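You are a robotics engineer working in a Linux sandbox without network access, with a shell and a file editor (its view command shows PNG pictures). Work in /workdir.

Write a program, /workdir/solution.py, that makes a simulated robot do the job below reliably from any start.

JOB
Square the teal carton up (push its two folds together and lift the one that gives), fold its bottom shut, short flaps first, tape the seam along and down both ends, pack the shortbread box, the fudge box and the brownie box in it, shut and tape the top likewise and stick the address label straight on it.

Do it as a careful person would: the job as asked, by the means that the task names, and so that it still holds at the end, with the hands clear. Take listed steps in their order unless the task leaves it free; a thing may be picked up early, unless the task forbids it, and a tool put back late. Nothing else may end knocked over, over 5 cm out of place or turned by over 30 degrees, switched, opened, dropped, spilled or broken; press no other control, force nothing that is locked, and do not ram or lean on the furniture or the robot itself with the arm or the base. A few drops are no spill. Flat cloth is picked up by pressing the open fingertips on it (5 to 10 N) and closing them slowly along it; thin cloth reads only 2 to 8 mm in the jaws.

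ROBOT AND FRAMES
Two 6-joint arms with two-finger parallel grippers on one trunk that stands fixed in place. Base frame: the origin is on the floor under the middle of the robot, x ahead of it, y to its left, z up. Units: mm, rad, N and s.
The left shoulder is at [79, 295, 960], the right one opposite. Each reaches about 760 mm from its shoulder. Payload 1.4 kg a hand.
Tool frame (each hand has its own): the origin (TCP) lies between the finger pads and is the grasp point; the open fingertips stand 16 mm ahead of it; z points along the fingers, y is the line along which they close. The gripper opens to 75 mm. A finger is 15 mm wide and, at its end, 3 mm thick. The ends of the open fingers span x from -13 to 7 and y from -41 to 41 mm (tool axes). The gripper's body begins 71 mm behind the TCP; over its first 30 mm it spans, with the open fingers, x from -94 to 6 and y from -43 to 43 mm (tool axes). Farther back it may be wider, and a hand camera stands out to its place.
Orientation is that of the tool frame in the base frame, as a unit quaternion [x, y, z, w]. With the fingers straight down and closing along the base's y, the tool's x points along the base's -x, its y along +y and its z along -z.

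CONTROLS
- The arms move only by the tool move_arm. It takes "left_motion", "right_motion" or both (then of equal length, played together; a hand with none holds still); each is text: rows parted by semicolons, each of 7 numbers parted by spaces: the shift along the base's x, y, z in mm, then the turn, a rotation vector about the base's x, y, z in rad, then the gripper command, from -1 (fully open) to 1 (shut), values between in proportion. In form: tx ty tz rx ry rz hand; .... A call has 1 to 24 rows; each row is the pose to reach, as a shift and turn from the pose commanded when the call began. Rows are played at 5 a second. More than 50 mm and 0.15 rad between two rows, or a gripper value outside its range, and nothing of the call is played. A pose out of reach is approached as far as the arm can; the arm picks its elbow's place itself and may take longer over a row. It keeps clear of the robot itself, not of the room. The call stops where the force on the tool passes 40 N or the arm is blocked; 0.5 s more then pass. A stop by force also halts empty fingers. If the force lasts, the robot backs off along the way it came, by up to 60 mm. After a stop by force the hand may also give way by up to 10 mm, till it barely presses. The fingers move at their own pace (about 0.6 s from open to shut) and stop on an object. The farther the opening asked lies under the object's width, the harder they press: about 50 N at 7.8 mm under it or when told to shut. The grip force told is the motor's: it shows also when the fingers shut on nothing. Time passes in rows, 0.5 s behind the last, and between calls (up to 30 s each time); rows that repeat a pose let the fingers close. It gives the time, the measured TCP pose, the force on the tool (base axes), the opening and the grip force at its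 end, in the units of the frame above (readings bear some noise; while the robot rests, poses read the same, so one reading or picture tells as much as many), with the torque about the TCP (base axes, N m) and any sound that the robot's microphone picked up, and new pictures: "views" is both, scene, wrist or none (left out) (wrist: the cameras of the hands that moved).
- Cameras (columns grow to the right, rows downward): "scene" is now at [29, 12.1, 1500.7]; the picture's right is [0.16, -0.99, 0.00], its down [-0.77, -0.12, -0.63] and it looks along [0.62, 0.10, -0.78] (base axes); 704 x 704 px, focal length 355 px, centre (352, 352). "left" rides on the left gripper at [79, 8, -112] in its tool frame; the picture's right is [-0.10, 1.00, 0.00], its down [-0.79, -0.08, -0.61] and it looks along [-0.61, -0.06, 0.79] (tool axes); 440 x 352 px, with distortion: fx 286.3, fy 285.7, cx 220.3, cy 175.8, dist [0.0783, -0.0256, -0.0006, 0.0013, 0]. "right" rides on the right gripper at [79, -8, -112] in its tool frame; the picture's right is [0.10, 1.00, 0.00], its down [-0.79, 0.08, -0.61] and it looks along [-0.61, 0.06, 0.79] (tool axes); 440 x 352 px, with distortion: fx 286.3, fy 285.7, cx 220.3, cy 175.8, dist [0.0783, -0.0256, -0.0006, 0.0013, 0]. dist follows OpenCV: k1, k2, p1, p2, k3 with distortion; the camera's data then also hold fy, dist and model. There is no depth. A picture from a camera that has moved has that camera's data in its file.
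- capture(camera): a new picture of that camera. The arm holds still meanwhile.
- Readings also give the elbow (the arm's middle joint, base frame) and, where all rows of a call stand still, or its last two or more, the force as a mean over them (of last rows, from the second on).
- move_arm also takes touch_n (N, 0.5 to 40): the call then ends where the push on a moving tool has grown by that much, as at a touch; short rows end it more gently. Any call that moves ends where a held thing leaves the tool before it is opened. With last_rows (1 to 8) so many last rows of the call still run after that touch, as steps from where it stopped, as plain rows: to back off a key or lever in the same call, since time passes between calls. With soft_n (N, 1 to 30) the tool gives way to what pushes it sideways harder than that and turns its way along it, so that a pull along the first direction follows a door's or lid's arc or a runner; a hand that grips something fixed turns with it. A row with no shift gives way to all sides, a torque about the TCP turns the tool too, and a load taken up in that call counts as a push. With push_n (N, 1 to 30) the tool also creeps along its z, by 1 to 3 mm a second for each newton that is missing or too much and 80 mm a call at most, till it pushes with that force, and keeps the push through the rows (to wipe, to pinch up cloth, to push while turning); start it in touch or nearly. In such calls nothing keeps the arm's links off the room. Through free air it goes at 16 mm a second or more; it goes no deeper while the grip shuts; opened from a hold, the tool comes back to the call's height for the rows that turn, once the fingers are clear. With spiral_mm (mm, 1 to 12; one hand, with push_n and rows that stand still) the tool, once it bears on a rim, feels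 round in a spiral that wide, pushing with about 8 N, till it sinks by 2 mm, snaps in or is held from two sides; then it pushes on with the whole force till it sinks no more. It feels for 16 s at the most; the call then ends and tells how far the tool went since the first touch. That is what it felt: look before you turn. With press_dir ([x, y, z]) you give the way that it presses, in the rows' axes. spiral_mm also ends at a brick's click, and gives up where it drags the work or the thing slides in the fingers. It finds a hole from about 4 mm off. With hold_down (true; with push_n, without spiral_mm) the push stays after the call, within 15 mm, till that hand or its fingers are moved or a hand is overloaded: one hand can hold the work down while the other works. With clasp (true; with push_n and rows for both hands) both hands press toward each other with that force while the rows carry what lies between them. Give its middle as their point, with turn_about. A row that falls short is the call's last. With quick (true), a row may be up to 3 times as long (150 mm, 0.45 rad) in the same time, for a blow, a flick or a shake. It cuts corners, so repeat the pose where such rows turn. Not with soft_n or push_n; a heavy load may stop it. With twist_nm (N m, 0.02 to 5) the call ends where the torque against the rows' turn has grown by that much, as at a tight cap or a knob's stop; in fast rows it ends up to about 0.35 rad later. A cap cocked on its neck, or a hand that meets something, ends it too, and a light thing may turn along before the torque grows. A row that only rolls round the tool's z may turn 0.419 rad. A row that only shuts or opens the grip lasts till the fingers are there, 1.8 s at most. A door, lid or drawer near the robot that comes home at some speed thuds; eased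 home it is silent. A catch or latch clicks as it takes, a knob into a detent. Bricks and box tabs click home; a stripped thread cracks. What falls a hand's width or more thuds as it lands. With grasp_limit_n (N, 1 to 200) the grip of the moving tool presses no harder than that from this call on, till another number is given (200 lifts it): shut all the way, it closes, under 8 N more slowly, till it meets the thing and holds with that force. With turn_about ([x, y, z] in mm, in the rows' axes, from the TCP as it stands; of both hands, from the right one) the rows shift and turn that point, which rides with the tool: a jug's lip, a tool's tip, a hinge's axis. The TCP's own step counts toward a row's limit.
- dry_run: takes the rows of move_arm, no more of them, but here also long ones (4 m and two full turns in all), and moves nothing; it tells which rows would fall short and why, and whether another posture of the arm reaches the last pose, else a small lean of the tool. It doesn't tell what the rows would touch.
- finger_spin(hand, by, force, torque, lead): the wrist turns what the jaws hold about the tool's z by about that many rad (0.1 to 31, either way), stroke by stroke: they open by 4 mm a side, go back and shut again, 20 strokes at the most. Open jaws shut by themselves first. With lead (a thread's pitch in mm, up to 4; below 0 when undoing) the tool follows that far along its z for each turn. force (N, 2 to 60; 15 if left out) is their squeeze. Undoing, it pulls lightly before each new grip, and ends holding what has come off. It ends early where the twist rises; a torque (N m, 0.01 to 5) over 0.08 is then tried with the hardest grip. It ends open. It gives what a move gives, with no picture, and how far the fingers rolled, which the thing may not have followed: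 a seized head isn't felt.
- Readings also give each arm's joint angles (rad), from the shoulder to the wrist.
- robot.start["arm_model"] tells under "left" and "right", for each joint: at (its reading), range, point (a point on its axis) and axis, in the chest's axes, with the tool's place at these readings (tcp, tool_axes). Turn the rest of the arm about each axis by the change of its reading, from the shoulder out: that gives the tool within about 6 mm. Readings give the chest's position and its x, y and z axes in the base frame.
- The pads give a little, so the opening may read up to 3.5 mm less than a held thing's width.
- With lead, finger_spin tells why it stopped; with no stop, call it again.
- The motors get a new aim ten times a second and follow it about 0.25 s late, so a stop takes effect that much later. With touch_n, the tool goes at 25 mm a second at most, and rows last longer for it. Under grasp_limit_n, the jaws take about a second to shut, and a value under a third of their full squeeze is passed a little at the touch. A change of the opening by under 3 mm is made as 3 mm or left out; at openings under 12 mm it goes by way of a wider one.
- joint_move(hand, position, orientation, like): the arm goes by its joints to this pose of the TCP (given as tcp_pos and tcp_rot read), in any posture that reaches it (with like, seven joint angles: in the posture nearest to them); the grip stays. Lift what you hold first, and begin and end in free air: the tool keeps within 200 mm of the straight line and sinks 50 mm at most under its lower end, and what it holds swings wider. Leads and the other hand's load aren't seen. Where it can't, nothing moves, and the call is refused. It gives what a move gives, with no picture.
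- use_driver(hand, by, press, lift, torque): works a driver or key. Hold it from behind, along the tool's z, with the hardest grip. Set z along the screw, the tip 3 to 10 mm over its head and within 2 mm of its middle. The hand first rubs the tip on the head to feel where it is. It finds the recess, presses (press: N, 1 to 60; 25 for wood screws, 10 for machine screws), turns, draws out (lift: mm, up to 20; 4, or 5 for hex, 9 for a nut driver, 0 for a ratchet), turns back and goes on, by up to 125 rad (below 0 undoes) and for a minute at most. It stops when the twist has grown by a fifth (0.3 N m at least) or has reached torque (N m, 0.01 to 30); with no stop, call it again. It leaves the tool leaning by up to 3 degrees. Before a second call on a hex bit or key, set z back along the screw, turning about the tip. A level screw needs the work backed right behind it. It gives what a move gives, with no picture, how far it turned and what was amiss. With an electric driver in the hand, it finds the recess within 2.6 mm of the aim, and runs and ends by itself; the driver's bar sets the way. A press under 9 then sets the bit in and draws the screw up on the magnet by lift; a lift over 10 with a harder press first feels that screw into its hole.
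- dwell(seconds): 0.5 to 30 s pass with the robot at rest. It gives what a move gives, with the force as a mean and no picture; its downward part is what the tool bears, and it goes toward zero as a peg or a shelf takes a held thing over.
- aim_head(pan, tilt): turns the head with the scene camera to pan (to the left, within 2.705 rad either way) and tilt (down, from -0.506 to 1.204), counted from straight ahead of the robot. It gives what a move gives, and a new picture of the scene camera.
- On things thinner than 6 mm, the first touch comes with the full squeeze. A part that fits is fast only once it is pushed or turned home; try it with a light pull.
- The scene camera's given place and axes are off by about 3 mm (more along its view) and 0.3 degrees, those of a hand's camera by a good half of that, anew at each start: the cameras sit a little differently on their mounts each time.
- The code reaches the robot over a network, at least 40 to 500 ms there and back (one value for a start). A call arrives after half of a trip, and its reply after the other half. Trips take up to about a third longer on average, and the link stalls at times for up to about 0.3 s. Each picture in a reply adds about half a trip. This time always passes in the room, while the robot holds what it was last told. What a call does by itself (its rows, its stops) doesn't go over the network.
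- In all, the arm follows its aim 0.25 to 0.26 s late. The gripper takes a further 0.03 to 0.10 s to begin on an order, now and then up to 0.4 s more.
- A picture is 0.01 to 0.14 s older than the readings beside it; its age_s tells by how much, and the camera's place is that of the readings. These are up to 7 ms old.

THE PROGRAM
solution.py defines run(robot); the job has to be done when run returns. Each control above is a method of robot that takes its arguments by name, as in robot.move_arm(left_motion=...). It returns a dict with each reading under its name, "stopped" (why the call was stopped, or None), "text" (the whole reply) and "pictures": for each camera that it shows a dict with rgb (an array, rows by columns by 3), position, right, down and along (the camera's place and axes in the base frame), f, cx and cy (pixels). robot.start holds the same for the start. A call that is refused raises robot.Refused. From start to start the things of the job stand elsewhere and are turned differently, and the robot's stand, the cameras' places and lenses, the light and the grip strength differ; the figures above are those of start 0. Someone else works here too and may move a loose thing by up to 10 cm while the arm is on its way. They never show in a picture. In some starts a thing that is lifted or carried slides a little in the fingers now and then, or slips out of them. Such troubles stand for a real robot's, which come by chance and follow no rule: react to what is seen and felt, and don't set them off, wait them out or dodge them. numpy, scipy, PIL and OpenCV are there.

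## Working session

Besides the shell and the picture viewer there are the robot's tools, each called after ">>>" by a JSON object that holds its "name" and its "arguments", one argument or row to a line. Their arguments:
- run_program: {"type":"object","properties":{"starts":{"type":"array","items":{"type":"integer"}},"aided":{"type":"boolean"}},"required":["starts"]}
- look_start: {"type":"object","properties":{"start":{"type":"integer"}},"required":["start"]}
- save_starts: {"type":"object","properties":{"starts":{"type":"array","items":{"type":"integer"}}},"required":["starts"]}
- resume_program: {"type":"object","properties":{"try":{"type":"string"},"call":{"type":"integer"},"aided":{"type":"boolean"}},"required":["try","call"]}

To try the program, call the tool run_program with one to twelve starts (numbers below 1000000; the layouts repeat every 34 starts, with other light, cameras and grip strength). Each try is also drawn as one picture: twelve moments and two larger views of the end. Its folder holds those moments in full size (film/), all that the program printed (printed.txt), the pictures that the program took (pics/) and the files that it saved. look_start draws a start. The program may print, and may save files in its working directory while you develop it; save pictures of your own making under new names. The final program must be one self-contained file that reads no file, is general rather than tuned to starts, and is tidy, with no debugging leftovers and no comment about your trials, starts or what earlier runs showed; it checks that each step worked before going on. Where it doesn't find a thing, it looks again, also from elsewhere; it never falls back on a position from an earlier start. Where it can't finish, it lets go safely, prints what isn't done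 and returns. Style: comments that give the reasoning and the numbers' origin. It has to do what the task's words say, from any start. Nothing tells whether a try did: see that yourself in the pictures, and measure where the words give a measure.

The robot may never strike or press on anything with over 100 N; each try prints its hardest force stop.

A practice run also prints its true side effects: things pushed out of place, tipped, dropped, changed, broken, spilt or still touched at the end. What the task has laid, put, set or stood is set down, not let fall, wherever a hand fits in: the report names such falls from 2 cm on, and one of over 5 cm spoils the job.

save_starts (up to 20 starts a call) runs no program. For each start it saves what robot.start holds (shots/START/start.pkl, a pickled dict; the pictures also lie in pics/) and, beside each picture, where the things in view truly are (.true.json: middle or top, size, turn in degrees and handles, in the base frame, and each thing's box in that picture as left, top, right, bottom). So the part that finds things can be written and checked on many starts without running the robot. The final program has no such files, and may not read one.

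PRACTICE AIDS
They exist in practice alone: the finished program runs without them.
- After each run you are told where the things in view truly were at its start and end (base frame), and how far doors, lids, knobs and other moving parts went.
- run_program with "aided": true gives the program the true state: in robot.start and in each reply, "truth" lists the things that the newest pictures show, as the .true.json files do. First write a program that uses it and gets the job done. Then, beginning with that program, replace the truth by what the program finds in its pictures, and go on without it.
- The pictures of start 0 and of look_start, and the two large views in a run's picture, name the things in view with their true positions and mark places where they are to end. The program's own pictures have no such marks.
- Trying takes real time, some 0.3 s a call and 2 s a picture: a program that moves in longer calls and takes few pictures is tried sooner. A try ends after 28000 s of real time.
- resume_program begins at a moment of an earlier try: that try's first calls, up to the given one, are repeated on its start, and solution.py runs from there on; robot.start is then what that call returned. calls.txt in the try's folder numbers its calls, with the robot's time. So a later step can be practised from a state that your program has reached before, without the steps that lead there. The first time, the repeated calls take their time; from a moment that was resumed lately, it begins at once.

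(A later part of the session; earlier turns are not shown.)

View /workdir/tmp/m0.png

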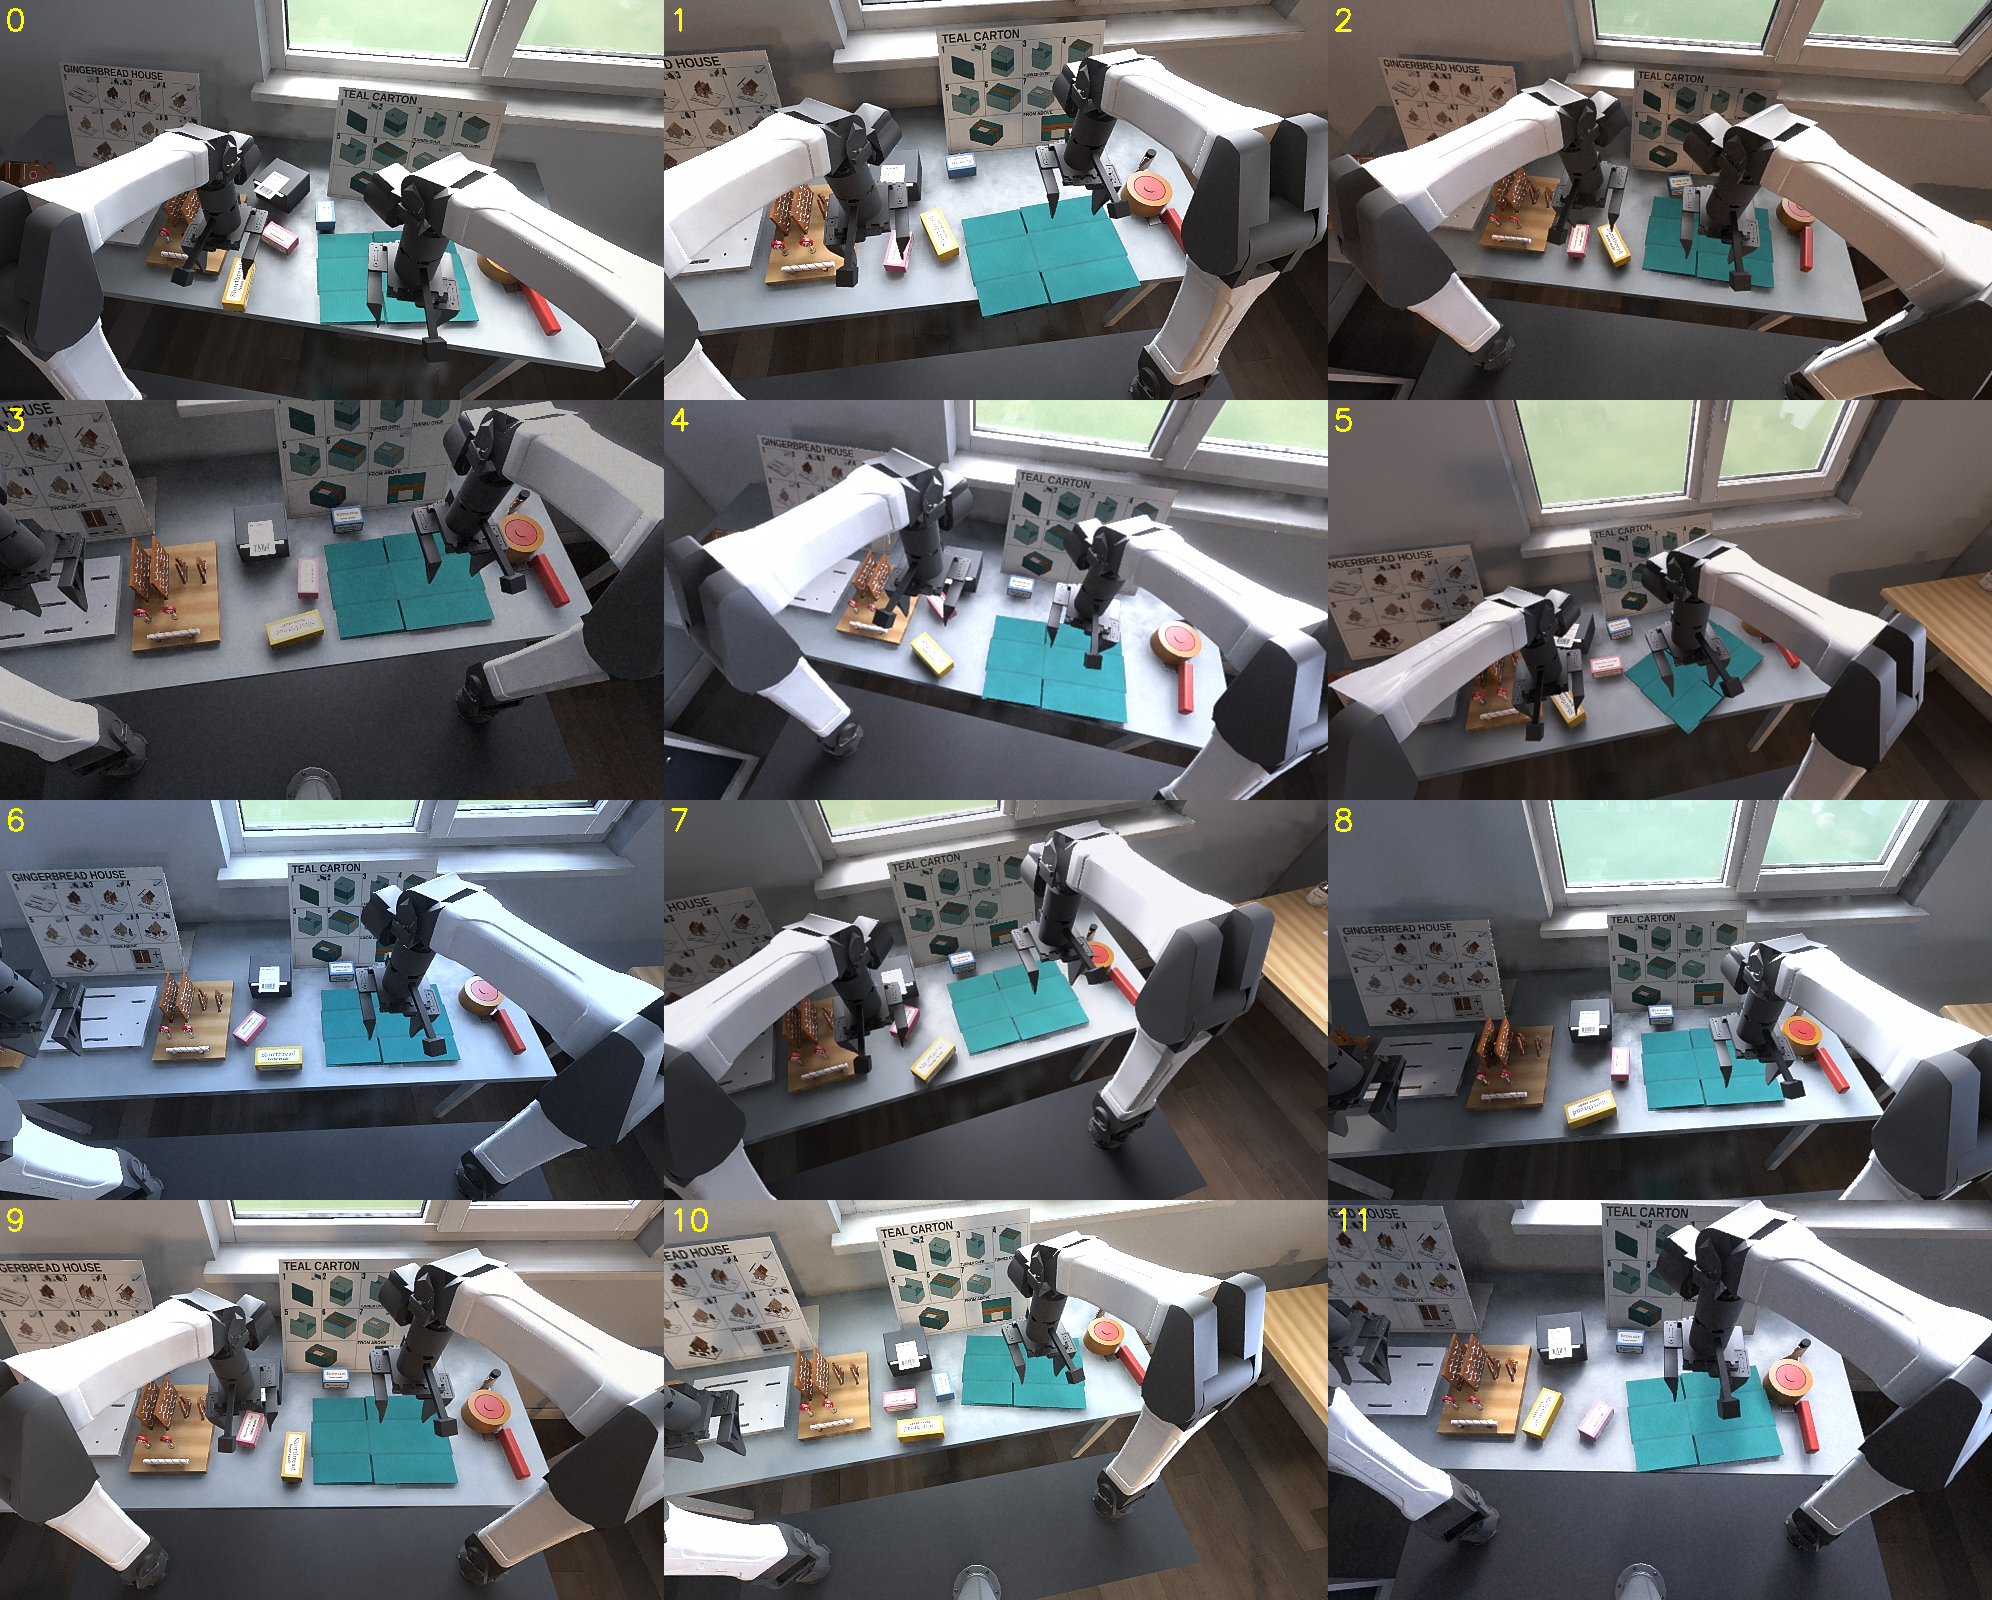

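```bash
cd /workdir; cat > tmp/z.py <<'E'
import pickle,cv2,numpy as np,json
s=pickle.load(open('shots/3/start.pkl','rb'))
im=s['pictures']['scene']['rgb']
a=cv2.resize(im[70:260,300:510],None,fx=5,fy=5,interpolation=cv2.INTER_CUBIC)
cv2.imwrite('tmp/a.png',np.clip(a[...,::-1]*1.7,0,255).astype('uint8'))
for i in (19,33):
  for c in ('scene','left','right'):
    for t in json.load(open(f'shots/{i}/pics/000_{c}.true.json'))['things']:
        if 'tape' in t['name']: print(i,c,t)
names=set()
for i in range(34):
  for c in ('scene','left','right'):
    for t in json.load(open(f'shots/{i}/pics/000_{c}.true.json'))['things']: names.add(t['name'])
print(names)
E
python3 tmp/z.py
```

```text
19 scene {'name': 'red tape gun', 'centre': [504.0, -428.0, 769.0], 'size': [307.0, 125.0, 58.0], 'yaw': 5.0, 'tilt': 0, 'foot_top_z': [740.0, 798.0], 'handles': [[412.0, -453.0, 769.0]], 'box': [474, 330, 543, 436]}
19 left {'name': 'red tape gun', 'centre': [504.0, -428.0, 769.0], 'size': [307.0, 125.0, 58.0], 'yaw': 5.0, 'tilt': 0, 'foot_top_z': [740.0, 798.0], 'handles': [[412.0, -453.0, 769.0]]}
19 right {'name': 'red tape gun', 'centre': [504.0, -428.0, 769.0], 'size': [307.0, 125.0, 58.0], 'yaw': 5.0, 'tilt': 0, 'foot_top_z': [740.0, 798.0], 'handles': [[412.0, -453.0, 769.0]], 'box': [196, 106, 268, 272]}
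33 scene {'name': 'red tape gun', 'centre': [417.0, -335.0, 769.0], 'size': [307.0, 125.0, 58.0], 'yaw': 2.0, 'tilt': 0, 'foot_top_z': [740.0, 798.0], 'handles': [[324.0, -356.0, 769.0]], 'box': [453, 326, 500, 424]}
33 left {'name': 'red tape gun', 'centre': [417.0, -335.0, 769.0], 'size': [307.0, 125.0, 58.0], 'yaw': 2.0, 'tilt': 0, 'foot_top_z': [740.0, 798.0], 'handles': [[324.0, -356.0, 769.0]]}
33 right {'name': 'red tape gun', 'centre': [417.0, -335.0, 769.0], 'size': [307.0, 125.0, 58.0], 'yaw': 2.0, 'tilt': 0, 'foot_top_z': [740.0, 798.0], 'handles': [[324.0, -356.0, 769.0]], 'box': [231, 21, 330, 239]}
{'address label', 'peppermint stick', 'red-dotted tree biscuit', 'brownie box', 'teal carton front bottom flap', 'teal carton left bottom flap', 'teal carton back wall', 'teal carton inside', 'red tape gun', 'label feeder', 'teal carton right bottom flap', 'swirl lollipop', 'shortbread box', 'teal carton front top flap', 'teal carton back top flap', 'grooved board', 'teal carton back bottom flap', 'teal carton', 'teal carton left wall', 'biscuit holder', 'green-dotted tree biscuit', 'gingerbread roof', 'teal carton left top flap', 'fudge box'}
```

View /workdir/tmp/a.png

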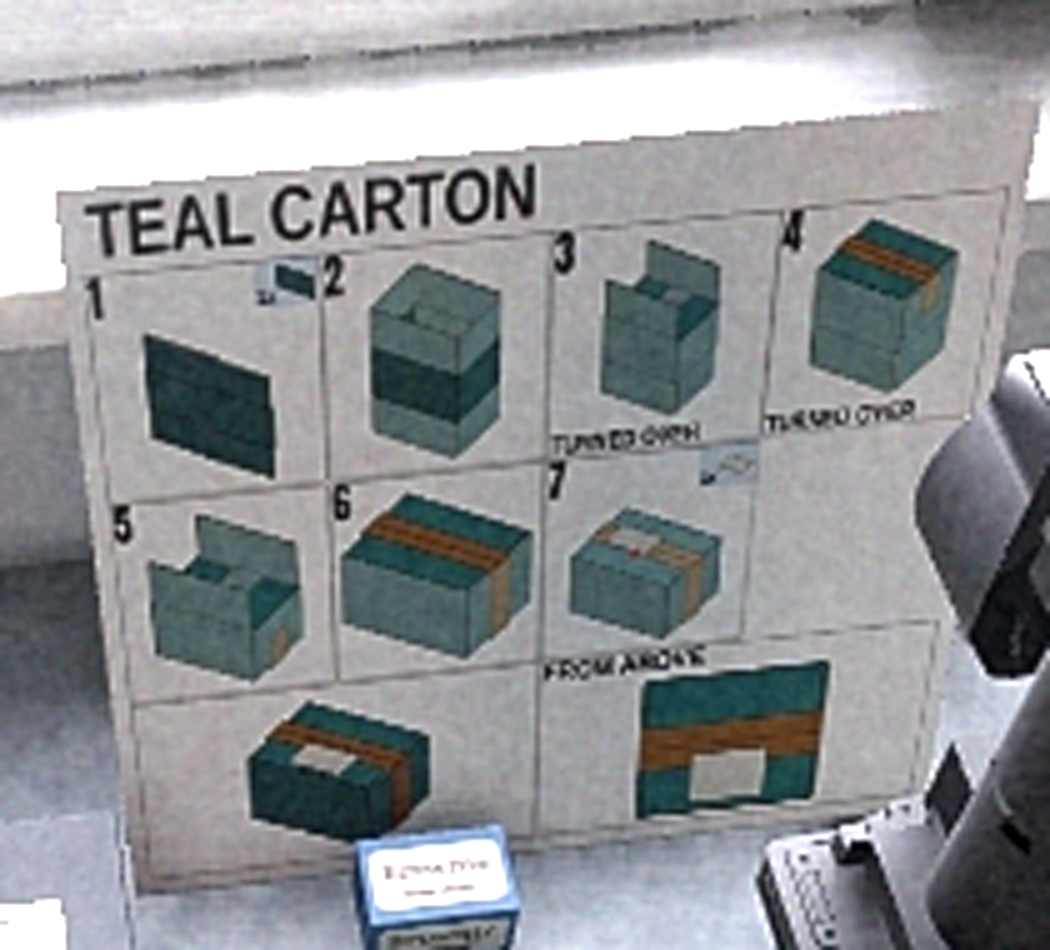

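```bash
cd /workdir; cat > tmp/kin0.py <<'E'
import pickle,numpy as np
from scipy.spatial.transform import Rotation as Rot
np.set_printoptions(precision=2,suppress=True,linewidth=150)
def fk(m,q,upto=False):
    R=np.eye(3);p=np.zeros(3);pts=[];ax=[]
    for i in range(7):
        a=np.array(m['axis'][i]);c=np.array(m['point'][i])
        pts.append(R@c+p);ax.append(R@a)
        if not a.any(): continue
        Ri=Rot.from_rotvec(a/np.linalg.norm(a)*(q[i]-m['at'][i])).as_matrix()
        p=p+R@(c-Ri@c);R=R@Ri
    return R@np.array(m['tcp'])+p,R@np.array(m['tool_axes']).T,pts,ax
for i in (0,1,3,6):
    s=pickle.load(open(f'shots/{i}/start.pkl','rb'))
    print(s['chest position'],s['chest axes'],s['head pan, tilt'],s['pictures']['scene']['position'],s['pictures']['scene']['f'],s['pictures']['left']['f'],s['pictures']['right']['f'])
    for h in ('left','right'):
        m=s['arm_model'][h]
        p,R,pts,ax=fk(m,[0,0,0,np.pi/2,0,np.pi/2,0])
        print(h,p,R.T.ravel()); 
        if i==0: print(np.array(pts),np.array(ax))
for i in range(34):
    s=pickle.load(open(f'shots/{i}/start.pkl','rb'))
    print(i,s['chest position'],s['left_tcp_pos'],s['right_tcp_pos'],s['head pan, tilt'],s['pictures']['scene']['position'],s['pictures']['scene']['f'])
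E
python3 tmp/kin0.py
```

```text
[-0.1, -0.2, 960.0] [[1.0, 0.0, 0.0], [0.0, 1.0, 0.0], [0.0, 0.0, 1.0]] [0.161, 0.892] [  29.    12.1 1500.7] 354.6 286.3 286.3
left [565.21 300.03 280.  ] [-0.  0. -1. -0.  1.  0.  1.  0. -0.]
[[ 60.   300.   -40.9 ]
 [ 80.03 299.94   0.  ]
 [ 80.03 299.94   0.  ]
 [ 79.99 299.96 264.01]
 [324.96 299.96 323.98]
 [398.9  300.02 363.5 ]
 [434.27 300.05 324.01]] [[ 0.  0. -1.]
 [-0.  1.  0.]
 [ 0.  0.  0.]
 [-0.  1.  0.]
 [-0.  1.  0.]
 [ 0. -0.  1.]
 [-1. -0.  0.]]
right [ 565.26 -299.98  280.05] [-0. -0. -1. -0.  1. -0.  1.  0. -0.]
[[  60.   -300.    -40.9 ]
 [  79.97 -299.96    0.  ]
 [  79.97 -299.96    0.  ]
 [  79.99 -299.98  264.01]
 [ 324.97 -299.95  323.99]
 [ 398.97 -300.01  363.54]
 [ 434.29 -299.99  324.06]] [[ 0.  0.  1.]
 [-0.  1.  0.]
 [ 0.  0.  0.]
 [-0.  1. -0.]
 [-0.  1.  0.]
 [-0. -0. -1.]
 [ 1.  0. -0.]]
[0.1, 0.1, 959.9] [[1.0, 0.0, 0.0], [0.0, 1.0, 0.0], [0.0, 0.0, 1.0]] [-0.12, 1.0] [  23.1   -8.3 1492.7] 360.5 286.3 286.3
left [565.29 299.97 280.1 ] [ 0.  0. -1. -0.  1.  0.  1.  0.  0.]
right [ 565.34 -299.94  279.99] [-0.  0. -1. -0.  1. -0.  1.  0. -0.]
[-0.1, -0.1, 960.1] [[1.0, 0.0, 0.0], [0.0, 1.0, 0.0], [0.0, 0.0, 1.0]] [-0.136, 1.201] [   9.4   -7.7 1480.2] 347.6 286.3 286.3
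left [565.31 299.99 279.95] [-0.  0. -1. -0.  1.  0.  1.  0. -0.]
right [ 565.33 -300.07  279.96] [ 0. -0. -1. -0.  1.  0.  1. -0.  0.]
[0.1, -0.1, 959.9] [[1.0, 0.0, 0.0], [0.0, 1.0, 0.0], [0.0, 0.0, 1.0]] [-0.042, 1.014] [  22.7   -2.9 1491.8] 310.0 286.3 286.3
left [565.34 300.03 279.86] [-0. -0. -1. -0.  1. -0.  1.  0. -0.]
right [ 565.24 -300.03  280.09] [ 0.  0. -1.  0.  1.  0.  1. -0.  0.]
0 [-0.1, -0.2, 960.0] [329.4, 221.8, 955.9] [260.7, -79.7, 992.4] [0.161, 0.892] [  29.    12.1 1500.7] 354.6
1 [0.1, 0.1, 959.9] [312.0, 116.0, 956.6] [363.6, -232.6, 956.1] [-0.12, 1.0] [  23.1   -8.3 1492.7] 360.5
2 [0.0, -0.1, 959.9] [300.8, 142.9, 1002.3] [252.4, -99.7, 1019.6] [0.117, 1.033] [  21.1    7.9 1490.5] 289.1
3 [-0.1, -0.1, 960.1] [300.1, 388.4, 954.3] [273.5, -285.4, 954.7] [-0.136, 1.201] [   9.4   -7.7 1480.2] 347.6
4 [-0.0, -0.1, 960.1] [281.4, 179.1, 1025.5] [316.9, -101.1, 956.6] [0.234, 1.033] [  19.7   15.7 1490.5] 301.3
5 [0.1, -0.1, 959.8] [325.3, 87.6, 956.3] [291.6, -163.2, 1023.4] [-0.211, 0.831] [  31.4  -16.6 1505.3] 302.2
6 [0.1, -0.1, 959.9] [283.8, 434.3, 1015.6] [292.9, -160.0, 1015.0] [-0.042, 1.014] [  22.7   -2.9 1491.8] 310.0
7 [-0.0, -0.1, 959.8] [323.1, 81.0, 956.9] [330.4, -273.0, 1013.4] [-0.293, 1.033] [  18.7  -19.6 1490.4] 305.6
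8 [0.0, 0.0, 960.1] [285.6, 431.5, 988.0] [324.6, -224.2, 993.4] [-0.079, 0.85] [  31.9   -6.  1503.8] 321.0
9 [0.2, -0.1, 959.9] [300.6, 131.1, 954.7] [292.1, -162.0, 1007.1] [-0.007, 1.075] [  18.8   -0.5 1487.7] 311.0
10 [0.1, 0.1, 960.1] [280.1, 436.0, 953.8] [334.3, -209.4, 956.0] [-0.185, 1.14] [  13.3  -11.1 1483.7] 294.1
11 [0.1, -0.1, 960.1] [310.4, 542.2, 956.8] [257.4, -88.6, 1013.5] [0.021, 1.171] [  12.     1.2 1481.8] 318.1
12 [0.2, -0.2, 959.8] [295.4, 401.6, 954.0] [285.6, -273.1, 955.3] [-0.154, 1.07] [  18.4  -10.  1488.1] 302.4
13 [-0.1, 0.1, 959.9] [272.9, 39.1, 956.9] [308.1, -246.7, 978.1] [-0.314, 1.096] [  14.3  -19.6 1486.4] 280.4
14 [0.3, -0.1, 960.0] [286.7, 422.5, 953.5] [336.6, -206.7, 978.3] [-0.323, 1.129] [  11.8  -19.4 1484.3] 310.7
15 [-0.0, 0.1, 960.1] [319.6, 93.4, 956.6] [337.7, -204.4, 984.7] [-0.152, 0.883] [  29.6  -11.6 1501.4] 335.0
16 [-0.1, 0.1, 960.1] [291.8, 416.3, 955.1] [365.2, -279.8, 956.4] [-0.401, 1.03] [  16.4  -26.4 1490.8] 272.1
17 [0.0, -0.0, 960.0] [323.7, 78.3, 957.2] [309.4, -127.0, 956.1] [-0.066, 1.054] [  20.    -4.4 1489. ] 348.8
18 [0.2, 0.0, 959.9] [274.2, 445.7, 1007.9] [294.8, -158.1, 1015.5] [-0.145, 0.934] [  26.8  -10.6 1497.5] 308.4
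19 [-0.1, 0.2, 960.0] [315.7, 536.7, 956.6] [271.3, -449.5, 986.5] [-0.014, 0.899] [  29.5   -1.1 1500.1] 322.4
20 [-0.1, 0.0, 960.0] [308.0, 135.0, 955.2] [292.1, -164.0, 984.0] [-0.113, 1.11] [  16.    -7.1 1485.5] 268.4
21 [0.0, 0.1, 960.0] [320.4, 98.5, 982.0] [367.1, -213.8, 956.2] [-0.15, 1.124] [  14.8   -9.2 1484.7] 332.3
22 [0.1, 0.1, 959.9] [292.9, 418.5, 991.7] [325.4, -223.5, 976.9] [-0.239, 0.929] [  25.8  -17.5 1497.9] 287.5
23 [0.0, -0.0, 959.8] [325.0, 74.0, 956.8] [339.9, -201.5, 956.3] [-0.213, 0.976] [  23.6  -15.  1494.5] 313.6
24 [-0.1, 0.0, 960.0] [349.4, 188.9, 956.0] [304.8, -135.9, 956.3] [0.201, 0.998] [  22.4   13.9 1492.8] 301.2
25 [0.0, 0.2, 959.9] [319.2, 100.4, 949.3] [335.7, -207.3, 955.6] [-0.33, 0.922] [  24.3  -24.1 1498.4] 303.3
26 [-0.1, -0.0, 960.1] [295.7, 159.2, 976.7] [323.9, -83.7, 956.0] [0.105, 1.037] [  20.9    7.1 1490.2] 323.6
27 [0.1, 0.1, 959.9] [286.1, 428.2, 1011.5] [323.0, -227.2, 956.0] [-0.058, 0.897] [  29.6   -4.3 1500.3] 301.9
28 [-0.1, 0.1, 959.9] [317.4, 103.2, 956.7] [348.5, -184.5, 956.0] [-0.075, 1.051] [  20.2   -5.  1489.3] 338.8
29 [-0.1, -0.0, 960.1] [354.3, 174.7, 955.9] [317.1, -105.9, 986.4] [0.155, 1.089] [  17.1    9.9 1486.9] 344.8
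30 [-0.2, 0.0, 960.0] [242.9, 485.7, 1014.6] [319.9, -85.7, 956.0] [0.309, 0.815] [  30.1   24.3 1506.6] 316.9
31 [-0.1, -0.0, 960.1] [300.1, 396.7, 952.9] [282.5, -274.3, 1026.4] [-0.173, 0.89] [  28.9  -13.1 1500.8] 305.2
32 [-0.1, 0.2, 959.9] [303.2, 129.8, 955.9] [353.0, -178.0, 956.4] [-0.037, 0.974] [  25.2   -2.6 1494.6] 323.5
33 [-0.1, 0.1, 960.0] [335.2, 208.6, 981.9] [286.9, -422.5, 995.9] [0.12, 1.047] [  20.2    8.1 1489.6] 265.7
```

```bash
cd /workdir; mkdir -p src; cat > src/base.py <<'E'
import numpy as np, cv2, pickle, time
from scipy.spatial.transform import Rotation as Rot
np.set_printoptions(precision=2,suppress=True,linewidth=170)
A=lambda *v: np.array(v if len(v)>1 else v[0],float)
X,Y,Z=np.eye(3)
def unit(v): v=np.asarray(v,float); return v/np.linalg.norm(v)
def rv(v): return Rot.from_rotvec(v).as_matrix()
def vr(R): return Rot.from_matrix(R).as_rotvec()
def Rz(a): return rv([0,0,a])
def frame(z,y=None,x=None):
    z=unit(z)
    if y is None: y=np.cross(z,x)
    y=unit(np.asarray(y,float)-np.dot(y,z)*z)
    return np.column_stack([np.cross(y,z),y,z])
DOWN=frame([0,0,-1],[0,1,0])
SIDE={'left':1,'right':-1}
LIM=A([[-2.58,3.01],[-1.535,2.059],[0.035,3.054],[-1.535,1.535],[-1.535,1.535],[-2.059,2.059]])
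def ik(h,p,R):
    """geometric angles: yaw, shoulder, elbow, pitch, wrist yaw, roll; margin (rad)"""
    W=p-166.3*R[:,2]-44*R[:,0]-A(60,300*SIDE[h],960)
    yaw=np.arctan2(W[1],W[0]); Q=Rz(-yaw); z=Q@R[:,2]; W=Q@W
    wy=np.arcsin(np.clip(z[1],-1,1)); pit=np.arctan2(-z[2],z[0])
    P=W-74*A(np.cos(pit),0,-np.sin(pit))-A(20,0,0)
    d=np.hypot(P[0],P[2]); l1,l2=264.,np.hypot(245,60)
    if d>l1+l2-1 or d<30: return None,-(1+abs(d-l1-l2)/100)
    a=np.arctan2(P[0],P[2])-np.arccos((l1*l1+d*d-l2*l2)/(2*l1*d))
    E=l1*A(np.sin(a),0,np.cos(a)); F=P-E
    f=np.arctan2(-F[2],F[0])+np.arctan2(60,245)
    el=f-a+np.pi/2; el=(el+np.pi/2)%(2*np.pi)-np.pi/2
    wp=(pit-f+np.pi)%(2*np.pi)-np.pi
    M=(Rz(yaw)@rv([0,pit,0])@Rz(wy)).T@R[:,1]
    roll=np.arctan2(M[2],M[1])
    q=A(yaw,a,el,wp,wy,roll)
    return q,min((q-LIM[:,0]).min(),(LIM[:,1]-q).min(),(l1+l2-d)/60)
def fk(h,q):
    R=Rz(q[0]); S=A(60,300*SIDE[h],960)+R@A(20,0,0)
    R=R@rv([0,q[1],0]); E=S+R@A(0,0,264)
    R=R@rv([0,q[2]-np.pi/2,0]); P=E+R@A(245,0,60)
    R=R@rv([0,q[3],0]); W=P+R@A(74,0,0)
    R=R@Rz(q[4])@rv([q[5],0,0])
    T=R@A([[0,0,1],[0,1,0],[-1,0,0]])
    return W+166.3*T[:,2]+44*T[:,0],T,(S,E,P,W)
def readq(h,j):
    s=SIDE[h]
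    return A(-s*j[0],j[1],j[3],j[4],s*(j[5]-np.pi/2),-s*j[6])
CAMP={'left':A(79,8,-112),'right':A(79,-8,-112)}
CAMR={'left':frame([-0.61,-0.06,0.79],[-0.79,-0.08,-0.61]),'right':frame([-0.61,0.06,0.79],[-0.79,0.08,-0.61])}
E
cat > tmp/t.py <<'E'
exec(open('src/base.py').read())
for i in (0,1,5,11):
    s=pickle.load(open(f'shots/{i}/start.pkl','rb'))
    for h in SIDE:
        p=A(s[h+'_tcp_pos']);R=Rot.from_quat(s[h+'_tcp_rot']).as_matrix()
        q,m=ik(h,p,R); print(h,q,readq(h,s[h+'_joint angles']),m,fk(h,q)[0]-p, fk(h,readq(h,s[h+'_joint angles']))[0]-p)
s=pickle.load(open(f'shots/0/start.pkl','rb'))
for h in SIDE:
    m=s['arm_model'][h]; print(m['axis'],m['at'])
E
python3 tmp/t.py
```

```text
left [-0.25  0.19  1.71  1.23  0.01 -0.25] [-0.25  0.19  1.71  1.23  0.01 -0.25] 0.3038125296184384 [ 0. -0.  0.] [-0.21 -0.19 -0.01]
right [0.73 0.2  1.55 1.37 0.01 0.72] [0.73 0.2  1.55 1.37 0.01 0.72] 0.16690569588291804 [-0. -0.  0.] [0.18 0.07 0.14]
left [-0.55  0.29  1.59  1.26 -0.01 -0.55] [-0.55  0.29  1.59  1.26 -0.01 -0.55] 0.2777207735548737 [-0.  0.  0.] [ 0.02 -0.15 -0.22]
right [0.19 0.31 1.56 1.26 0.01 0.18] [0.18 0.3  1.56 1.26 0.01 0.18] 0.2740409942181914 [-0. -0. -0.] [ 0.12 -0.42  0.37]
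left [-0.61  0.39  1.45  1.29  0.01 -0.6 ] [-0.61  0.39  1.45  1.29  0.01 -0.6 ] 0.24747088411863305 [ 0. -0.  0.] [ 0.04 -0.01  0.08]
right [0.45 0.13 1.51 1.48 0.01 0.45] [0.45 0.14 1.51 1.49 0.01 0.45] 0.05058050904708167 [ 0.  0. -0.] [ 0.29  0.02 -0.03]
left [0.68 0.41 1.42 1.29 0.01 0.68] [0.68 0.41 1.42 1.29 0.01 0.68] 0.2429581304660935 [0. 0. 0.] [ 0.32  0.14 -0.08]
right [0.71 0.18 1.49 1.46 0.01 0.71] [0.71 0.18 1.49 1.46 0.01 0.71] 0.07998357902724584 [0. 0. 0.] [-0.31  0.01  0.21]
[[0.0, 0.0, -1.0], [0.2468, 0.9691, 0.0], [0.0, 0.0, 0.0], [0.2468, 0.9691, 0.0], [0.2468, 0.9691, 0.0], [0.969, -0.2468, 0.011], [-0.013, -0.0065, 0.9999]] [0.24941, 0.18727, 0.0, 1.71374, 1.22958, 1.58022, 0.24976]
[[0.0, 0.0, 1.0], [-0.6644, 0.7474, 0.0], [0.0, 0.0, 0.0], [-0.6644, 0.7474, 0.0], [-0.6644, 0.7474, 0.0], [-0.7472, -0.6643, -0.0198], [0.0061, 0.023, -0.9997]] [0.72658, 0.20089, 0.0, 1.55369, 1.36712, 1.55771, 0.72449]
```

```bash
cd /workdir; cat > src/mover.py <<'E'
class Bot:
    def __init__(s,robot):
        s.r=robot; s.last=robot.start; s.cmd={}; s.grip={}
        for h in SIDE:
            s.cmd[h]=s.pose(h); s.grip[h]=1-2*s.last[h+'_grip_width']/75. if s.last[h+'_grip_width']<73 else -1.
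    def pose(s,h):
        return A(s.last[h+'_tcp_pos']),Rot.from_quat(s.last[h+'_tcp_rot']).as_matrix()
    def note(s,r):
        s.last={**s.last,**r}; return r
    def play(s,paths,verbose=False,**kw):
        n=max(len(p) for p in paths.values())
        paths={h:list(p)+[p[-1]]*(n-len(p)) for h,p in paths.items()}
        for i in range(0,n,24):
            args={}
            for h,p in paths.items():
                p0,R0=s.cmd[h]
                args[h+'_motion']=';'.join(' '.join('%.4f'%v for v in (*(a-p0),*vr(R@R0.T),g)) for a,R,g in p[i:i+24])
            k=dict(kw)
            if i+24<n: k.pop('views',None)
            r=s.note(s.r.move_arm(**args,**k))
            for h,p in paths.items():
                a,R,g=p[i:i+24][-1]; s.cmd[h]=(a,R); s.grip[h]=g
            if verbose: print(r['text'])
            if r['stopped']:
                print('STOP',r['stopped'])
                for h in paths: s.cmd[h]=s.pose(h)
                break
        return r
    def line(s,h,p,R=None,g=None,step=40,turn=0.13,start=None):
        p0,R0=start or s.cmd[h]; R=R0 if R is None else R; g=s.grip[h] if g is None else g
        w=vr(R@R0.T); n=int(max(1,np.ceil(np.linalg.norm(p-p0)/step),np.ceil(np.linalg.norm(w)/turn)))
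        return [(p0+(p-p0)*i/n,rv(w*i/n)@R0,g) for i in range(1,n+1)]
    def arc(s,h,p,R,g=None):
        q0=ik(h,*s.cmd[h])[0]; q1,m=ik(h,p,R); g=s.grip[h] if g is None else g
        if m<0: print('OUT OF RANGE',h,p,q1,m)
        for n in range(1,99):
            P=[fk(h,q0+(q1-q0)*i/n)[:2] for i in range(n+1)]
            if all(np.linalg.norm(a[0]-b[0])<45 and np.linalg.norm(vr(a[1]@b[1].T))<0.14 for a,b in zip(P,P[1:])): break
        return [(a,b,g) for a,b in P[1:]]
    def show(s,tag=''):
        for h in SIDE:
            p,R=s.pose(h); print(tag,h,'t=%.1f'%s.last['clock'],p,'err',p-s.cmd[h][0],np.degrees(vr(R@s.cmd[h][1].T)),'F',s.last[h+'_force'],'w',s.last[h+'_grip_width'])
def cam_pose(h,target,along,dist):
    best=None
    for a in np.arange(0,2*np.pi,0.1):
        C=rv(unit(along)*a)@frame(along,[0.3,0.9,0.1]); R=C@CAMR[h].T; p=target-unit(along)*dist-R@CAMP[h]
        q,m=ik(h,p,R)
        if best is None or m>best[0]: best=(m,p,R)
    return best
E
cat > src/e1.py <<'E'
def run(robot):
    b=Bot(robot); T={t['name']:t for t in robot.start['truth']} if isinstance(robot.start['truth'],list) else robot.start['truth']
    print(robot.start['truth'])
    G=A(T['red tape gun']['centre'])
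    head=G+A(90,0,0)
    for tgt,al,d in [(G,[0.2,0,-1],330),(head,[0.2,0,-1],220),(head,[0.3,-0.8,-0.7],230),(head,[0.3,0.8,-0.7],230),(head,[0.0,-1,-0.4],250),(head,[0.0,1,-0.4],250),(head,[-0.2,0.0,-1],220),(G-A(30,0,0),[0.5,-0.6,-0.8],240)]:
        m,p,R=cam_pose('right',tgt,al,d); print(m,p,R[:,2])
        if m>0 and p[2]>830:
            b.play({'right':b.arc('right',p,R)},views='wrist',verbose=True); b.show()
    b.play({'right':b.arc('right',A(350,-450,950),DOWN)})
    L=A(T['address label']['centre'])
    for tgt,al,d in [(L,[0.2,0,-1],220),(L,[1,0,-0.6],220),(L,[0.3,-1,-0.4],230),(L,[1,-0.3,-0.3],230),(A(800,-100,880),[1,-0.4,-0.25],300)]:
        m,p,R=cam_pose('left',tgt,al,d); print(m,p,R[:,2])
        if m>0 and p[2]>830:
            b.play({'left':b.arc('left',p,R)},views='wrist'); b.show()
    b.play({'left':b.arc('left',A(300,500,1000),DOWN)},views='scene')
    print(b.last['truth'])
E
cat src/base.py src/mover.py src/e1.py > solution.py
```

```text
(no output)
```

>>> {"name": "run_program", "arguments": {
  "starts": [19],
  "aided": true
}}

```text
start 19: the program ran to its end; ended at 39 s after 12 calls; force stops 0; side effects: none; picture: runs/004_start19/film.png
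truly, at the start (base frame, mm): shortbread box middle [363.0, 206.0, 759.0], turned 59.0 degrees; teal carton inside top [430.0, -55.0, 818.0], turned -90.0 degrees; fudge box middle [488.0, 117.0, 756.0], turned -115.0 degrees; brownie box middle [660.0, -20.0, 758.0], turned -90.0 degrees; address label middle [593.0, 195.0, 815.0], turned -90.0 degrees; swirl lollipop middle [448.0, 468.0, 779.0], turned -90.0 degrees; peppermint stick middle [401.0, 408.0, 772.0], turned 0.0 degrees; swirl lollipop middle [448.0, 408.0, 779.0], turned -90.0 degrees; gingerbread roof middle [555.0, 474.0, 792.0], turned 0.0 degrees; gingerbread roof middle [555.0, 430.0, 792.0], turned 0.0 degrees; biscuit holder middle [510.0, 408.0, 755.0], turned -90.0 degrees; grooved board middle [530.0, 680.0, 748.0], turned -90.0 degrees; green-dotted tree biscuit middle [555.0, 386.0, 783.0], turned 0.0 degrees; red tape gun middle [504.0, -428.0, 769.0], turned 5.0 degrees; teal carton right bottom flap middle [390.0, -235.0, 744.0], turned to -0.0 degrees (shut 90.0, open 0.0); teal carton back bottom flap middle [386.0, -205.0, 751.0], turned to 0.0 degrees (shut 90.0, open 0.0)
truly, at the end (base frame, mm): shortbread box middle [363.0, 206.0, 759.0], turned 59.0 degrees; teal carton inside top [430.0, -55.0, 818.0], turned -90.0 degrees; fudge box middle [488.0, 117.0, 756.0], turned -115.0 degrees; brownie box middle [660.0, -20.0, 758.0], turned -90.0 degrees; address label middle [593.0, 195.0, 815.0], turned -90.0 degrees; red tape gun middle [504.0, -428.0, 769.0], turned 5.0 degrees; swirl lollipop middle [448.0, 468.0, 779.0], turned -90.0 degrees; peppermint stick middle [401.0, 408.0, 772.0], turned 0.0 degrees; swirl lollipop middle [448.0, 408.0, 779.0], turned -90.0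 degrees; teal carton right bottom flap middle [390.0, -235.0, 744.0], turned to -0.0 degrees (shut 90.0, open 0.0); teal carton back bottom flap middle [386.0, -205.0, 751.0], turned to 0.0 degrees (shut 90.0, open 0.0); teal carton right wall middle [475.0, -235.0, 744.0], turned to 2.0 degrees (shut 90.0, open 0.0); gingerbread roof middle [555.0, 474.0, 792.0], turned 0.0 degrees; gingerbread roof middle [555.0, 430.0, 792.0], turned 0.0 degrees; biscuit holder middle [510.0, 408.0, 755.0], turned -90.0 degrees; teal carton back wall middle [475.0, -205.0, 751.0], turned to 178.0 degrees (shut 90.0, open 0.0)
truly, parts that move: teal carton right bottom flap turns from 90 (shut) to 0 (open) degrees: -0 at the start, -0 to -0 on the way, -0 at the end; teal carton back bottom flap turns from 90 (shut) to 0 (open) degrees: 0 at the start, 0 to 0 on the way, 0 at the end; teal carton right wall turns from 90 (shut) to 0 (open) degrees: 2 at the start, 2 to 2 on the way, 2 at the end; teal carton back wall turns from 90 (shut) to 0 (open) degrees: 178 at the start, 178 to 178 on the way, 178 at the end; teal carton right top flap turns from 90 (shut) to 0 (open) degrees: -0 at the start, -0 to -0 on the way, -0 at the end; teal carton back top flap turns from 90 (shut) to 0 (open) degrees: 0 at the start, 0 to 0 on the way, 0 at the end; teal carton front bottom flap turns from 90 (shut) to 0 (open) degrees: 0 at the start, 0 to 0 on the way, 0 at the end; teal carton left top flap turns from 90 (shut) to 0 (open) degrees: 0 at the start, 0 to 0 on the way, 0 at the end
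 err [ 0.3  2.7 -4.7] [ 0.34  0.34 -0.11] F [0.6, 0.0, -1.8] w 75.0
[{'name': 'shortbread box', 'centre': [363.0, 206.0, 759.0], 'size': [120.0, 50.0, 38.0], 'yaw': 59.0, 'tilt': 0, 'foot_top_z': [740.0, 778.0]}, {'name': 'teal carton inside', 'top': [430.0, -55.0, 818.0], 'size': [198.0, 138.0], 'yaw': -90.0}, {'name': 'fudge box', 'centre': [488.0, 117.0, 756.0], 'size': [90.0, 48.0, 32.0], 'yaw': -115.0, 'tilt': 0, 'foot_top_z': [740.0, 772.0]}, {'name': 'brownie box', 'centre': [660.0, -20.0, 758.0], 'size': [75.0, 52.0, 36.0], 'yaw': -90.0, 'tilt': 0, 'foot_top_z': [740.0, 776.0]}, {'name': 'address label', 'centre': [593.0, 195.0, 815.0], 'size': [56.0, 90.0, 0.0], 'yaw': -90.0, 'tilt': 0, 'foot_top_z': [814.0, 816.0]}, {'name': 'swirl lollipop', 'centre': [448.0, 468.0, 779.0], 'size': [28.0, 10.0, 66.0], 'yaw': -90.0, 'tilt': 0, 'foot_top_z': [746.0, 812.0]}, {'name': 'red tape gun', 'centre': [504.0, -428.0, 769.0], 'size': [307.0, 125.0, 58.0], 'yaw': 5.0, 'tilt': 0, 'foot_top_z': [740.0, 798.0], 'handles': [[412.0, -453.0, 769.0]]}, {'name': 'peppermint stick', 'centre': [401.0, 408.0, 772.0], 'size': [12.0, 12.0, 110.0], 'yaw': 0.0, 'tilt': 90, 'foot_top_z': [765.0, 779.0]}, {'name': 'swirl lollipop', 'centre': [448.0, 408.0, 779.0], 'size': [28.0, 10.0, 66.0], 'yaw': -90.0, 'tilt': 0, 'foot_top_z': [746.0, 812.0]}, {'name': 'teal carton back bottom flap', 'centre': [386.0, -205.0, 751.0], 'handles': [[356.0, -239.0, 751.0]], 'moves': 'turns', 'axis': [0.0, -1.0, 0.0], 'pivot': [424.0, -205.0, 751.0], 'now': 0.0, 'shut_open': [90.0, 0.0]}, {'name': 'gingerbread roof', 'centre': [555.0, 474.0, 792.0], 'size': [120.0, 6.0, 92.0], 'yaw': 0.0, 'tilt': 0, 'foot_top_z': [746.0, 838.0]}, {'name': 'gingerbread roof', 'centre': [555.0, 430.0, 792.0], 'size': [120.0, 6.0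, 92.0], 'yaw': 0.0, 'tilt': 0, 'foot_top_z': [746.0, 838.0]}, {'name': 'biscuit holder', 'centre': [510.0, 408.0, 755.0], 'size': [190.0, 260.0, 31.0], 'yaw': -90.0, 'tilt': 0, 'foot_top_z': [740.0, 771.0]}, {'name': 'teal carton back wall', 'centre': [475.0, -205.0, 751.0], 'moves': 'turns', 'axis': [-1.0, 0.0, 0.0], 'pivot': [475.0, -310.0, 749.0], 'now': 178.0, 'shut_open': [90.0, 0.0]}, {'name': 'green-dotted tree biscuit', 'centre': [555.0, 386.0, 783.0], 'size': [60.0, 6.0, 75.0], 'yaw': 0.0, 'tilt': 0, 'foot_top_z': [746.0, 821.0]}, {'name': 'red-dotted tree biscuit', 'centre': [555.0, 342.0, 779.0], 'size': [60.0, 6.0, 66.0], 'yaw': 0.0, 'tilt': 0, 'foot_top_z': [746.0, 812.0]}]
```

```bash
cd /workdir; ls runs/004_start19 runs/004_start19/*/; head -c 2500 <(tail -n +2 runs/004_start19/printed.txt); grep err runs/004_start19/printed.txt; cut -c1-200 runs/004_start19/calls.txt; cat > tmp/sheet.py <<'E'
import sys,cv2,numpy as np
out=sys.argv[1]; cols=int(sys.argv[2]); sc=float(sys.argv[3]); ims=[]
for f in sys.argv[4:]:
    im=cv2.imread(f); im=cv2.resize(im,None,fx=sc,fy=sc,interpolation=cv2.INTER_CUBIC if sc>1 else cv2.INTER_AREA)
    cv2.putText(im,f.split('/')[-1][:-4],(4,16),0,0.55,(0,255,255),2); ims.append(im)
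H=max(i.shape[0] for i in ims);W=max(i.shape[1] for i in ims)
ims=[cv2.copyMakeBorder(i,0,H-i.shape[0],0,W-i.shape[1],0) for i in ims]
while len(ims)%cols: ims.append(ims[0]*0)
cv2.imwrite(out,np.vstack([np.hstack(ims[i:i+cols]) for i in range(0,len(ims),cols)]))
E
python3 tmp/sheet.py tmp/a.png 3 1.5 runs/004_start19/pics/0{01,02,03,04,05,06,07,08,09,10,11}_[lr]*.png 2>/dev/null || python3 tmp/sheet.py tmp/a.png 3 1.5 $(ls runs/004_start19/pics/*_[lr]*.png | grep -v 000)
```

```text
runs/004_start19:
calls.txt
film
film.png
pics
printed.txt
solution.py

runs/004_start19/film/:
00_0s.png
01_7s.png
02_7s.png
03_12s.png
04_20s.png
05_20s.png
06_25s.png
07_25s.png
08_31s.png
09_38s.png
10_38s.png
11_39s.png

runs/004_start19/pics/:
000_left.json
000_left.png
000_right.json
000_right.png
000_scene.json
000_scene.png
001_right.json
001_right.png
002_right.json
002_right.png
003_right.json
003_right.png
007_right.json
007_right.png
009_left.json
009_left.png
011_left.json
011_left.png
013_left.json
013_left.png
014_left.json
014_left.png
016_left.json
016_left.png
017_scene.json
017_scene.png
0.5914428960304139 [ 465.64 -433.9   957.98] [ 0.12 -0.61 -0.78]
clock: 3.1
left_tcp_pos: [315.8, 536.6, 956.6]
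left_tcp_rot: [-0.002, 1.0, 0.01, 0.004]
left_force: [-0.4, 0.1, 0.6]
left_ft_torque: [-0.04, 0.0, 0.01]
left_grip_width: 75.0
left_finger_force: 0.0
left_joint angles: [-0.663, 0.41, 0.0, 1.422, 1.292, 1.583, -0.66]
left_elbow: [159.1, 377.0, 1201.9]
right_tcp_pos: [459.4, -435.4, 962.8]
right_tcp_rot: [-0.586, 0.741, -0.291, -0.151]
right_force: [-2.6, -0.4, 0.7]
right_ft_torque: [0.07, 0.06, -0.05]
right_grip_width: 75.0
right_finger_force: 0.1
right_joint angles: [0.0, 0.45, 0.0, 1.583, 0.96, 2.225, -1.388]
right_elbow: [194.9, -300.2, 1197.8]
right joints allow a turn about the tool's z of: [3.665, -0.524]
chest position: [-0.1, 0.2, 960.0]
chest axes: [[1.0, 0.0, 0.0], [0.0, 1.0, 0.0], [0.0, 0.0, 1.0]]
head pan, tilt: [-0.014, 0.899]
 left t=3.1 [315.8 536.6 956.6] err [ 0.1 -0.1  0. ] [0. 0. 0.] F [-0.4, 0.1, 0.6] w 75.0
 right t=3.1 [ 459.4 -435.4  962.8] err [-6.24 -1.5   4.82] [ 0.38 -0.14 -0.64] F [-2.6, -0.4, 0.7] w 75.0
0.5726565508281112 [ 577.21 -433.9   850.12] [ 0.12 -0.61 -0.78]
clock: 4.7
left_tcp_pos: [315.8, 536.6, 956.6]
left_tcp_rot: [-0.002, 1.0, 0.01, 0.004]
left_force: [0.1, -0.2, 0.8]
left_ft_torque: [0.0, 0.01, -0.01]
left_grip_width: 75.0
left_finger_force: 0.0
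left_joint angles: [-0.663, 0.41, 0.0, 1.422, 1.292, 1.583, -0.66]
left_elbow: [159.1, 377.0, 1201.9]
right_tcp_pos: [576.3, -433.7, 854.5]
right_tcp_rot: [-0.586, 0.741, -0.294, -0.147]
right_force: [-14.7, -1.8, 1.1]
right_ft_torque: [0.09, -0.12, -0.02]
right_grip_width: 75.0
right_finger_force: 0.0
right_joint angles: [0.003, 1.056, 0.0, 0.983, 0.948, 2.224, -1.389]
right_elbow: [310.1, -299.2, 1089.9]
right joints allow a turn about the tool's z of: [3.491, -0.524]
chest position: [-0.1, 0.2, 960.0]
chest axes: [[1.0, 0.0, 0.0], [0.0, 1.0, 0.0], [0.0, 0.0, 1.0]]
head pan, tilt: [-0.014, 0.899]
 left t=4.7 [315.8 536.6 956.6] err [ 0.1 -0.1  0. ] [0. 0. 0.] F [0.1, -0.2, 0.8] w 75.0
 right t=4.7 [ 576.3 -433.7  854.5] err [-0.91  0.2   4.38] [ 0.39 -0.68 -0.45] F [-14.7, -1.8, 1.1] w 75.0
0.7342853475549793 [ 569.12 -356.79  823.44] [ 0.23 -0.17 -0.96]
0.35934373207386816 [ 569.13 -499.21  823.45] [ 0.27  0.16 -0.95]
0.2647032982612898 [ 595.13 -321.07  805.51] [ 0.09 -0.51 -0.86]
-0.46522724868261767 [ 597.95 -534.41  806.81] [ 0.43  0.57 -0.7 ]
0.10015530593471422 [ 612.22 -433.57  849.83] [ 0.07 -0.57 -0.82]
clock: 6.5
left_tcp_pos: [315.9, 536.5, 956.6] left t=3.1 [315.8 536.6 956.6] err [ 0.1 -0.1  0. ] [0. 0. 0.] F [-0.4, 0.1, 0.6] w 75.0
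 right t=3.1 [ 459.4 -435.4  962.8] err [-6.24 -1.5   4.82] [ 0.38 -0.14 -0.64] F [-2.6, -0.4, 0.7] w 75.0
 left t=4.7 [315.8 536.6 956.6] err [ 0.1 -0.1  0. ] [0. 0. 0.] F [0.1, -0.2, 0.8] w 75.0
 right t=4.7 [ 576.3 -433.7  854.5] err [-0.91  0.2   4.38] [ 0.39 -0.68 -0.45] F [-14.7, -1.8, 1.1] w 75.0
 left t=6.5 [315.9 536.5 956.6] err [ 0.2 -0.2  0. ] [0. 0. 0.] F [0.6, 0.7, -0.2] w 75.0
 right t=6.5 [ 614.7 -430.8  857.2] err [2.48 2.77 7.37] [-0.45 -0.89 -0.24] F [-16.4, 0.2, 0.8] w 75.0
 left t=13.1 [315.9 536.5 956.6] err [ 0.2 -0.2  0. ] [0. 0. 0.] F [0.3, -0.2, -0.4] w 75.0
 right t=13.1 [ 426.3 -365.7  834.7] err [-1.66  2.39 -4.31] [0.   1.11 0.69] F [-0.7, 0.1, -0.2] w 75.0
 left t=20.0 [575.6 202.3 903. ] err [-3.7   1.97  6.26] [-0.98 -0.14  0.3 ] F [-11.0, 7.4, 0.0] w 75.0
 right t=20.0 [ 350.2 -446.7  944.6] err [ 0.2  3.3 -5.4] [0.46 0.46 0.  ] F [0.4, 1.1, -1.9] w 75.0
 left t=25.1 [517.3 192.5 845. ] err [-2.24  1.09 -8.58] [ 0.91  1.05 -0.45] F [7.9, -0.5, -0.8] w 75.0
 right t=25.1 [ 350.3 -447.   945. ] err [ 0.3  3.  -5. ] [0.46 0.46 0.  ] F [-0.3, 0.7, -1.6] w 75.0
 left t=28.5 [567.3 279.5 847. ] err [-1.11 -0.82  4.25] [ 0.46 -0.42  0.32] F [-9.0, -1.7, -1.5] w 75.0
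 right t=28.5 [ 350.2 -447.   945. ] err [ 0.2  3.  -5. ] [0.46 0.34 0.  ] F [0.5, 1.0, -1.9] w 75.0
 left t=31.4 [504.4 219.2 828.5] err [-1.03  0.35 -6.9 ] [-0.06  0.84 -0.28] F [5.4, 0.3, 1.3] w 75.0
 right t=31.4 [ 350.2 -447.2  945.1] err [ 0.2  2.8 -4.9] [ 0.46  0.34 -0.11] F [0.5, 0.7, -1.3] w 75.0
 left t=34.1 [650.3 -43.  920.4] err [-0.17  3.56  3.86] [0.45 0.31 0.75] F [-6.4, 2.4, 2.9] w 75.0
 right t=34.1 [ 350.3 -447.3  945.3] err [ 0.3  2.7 -4.7] [ 0.34  0.34 -0.11] F [0.6, 0.0, -1.8] w 75.0
1 3.1 s move_arm
2 4.7 s move_arm
3 6.5 s move_arm
4 12.2 s move_arm
5 13.1 s move_arm
6 16.1 s move_arm
7 20.0 s move_arm
8 25.1 s move_arm
9 28.5 s move_arm
10 31.4 s move_arm
11 34.1 s move_arm
12 38.5 s move_arm
```

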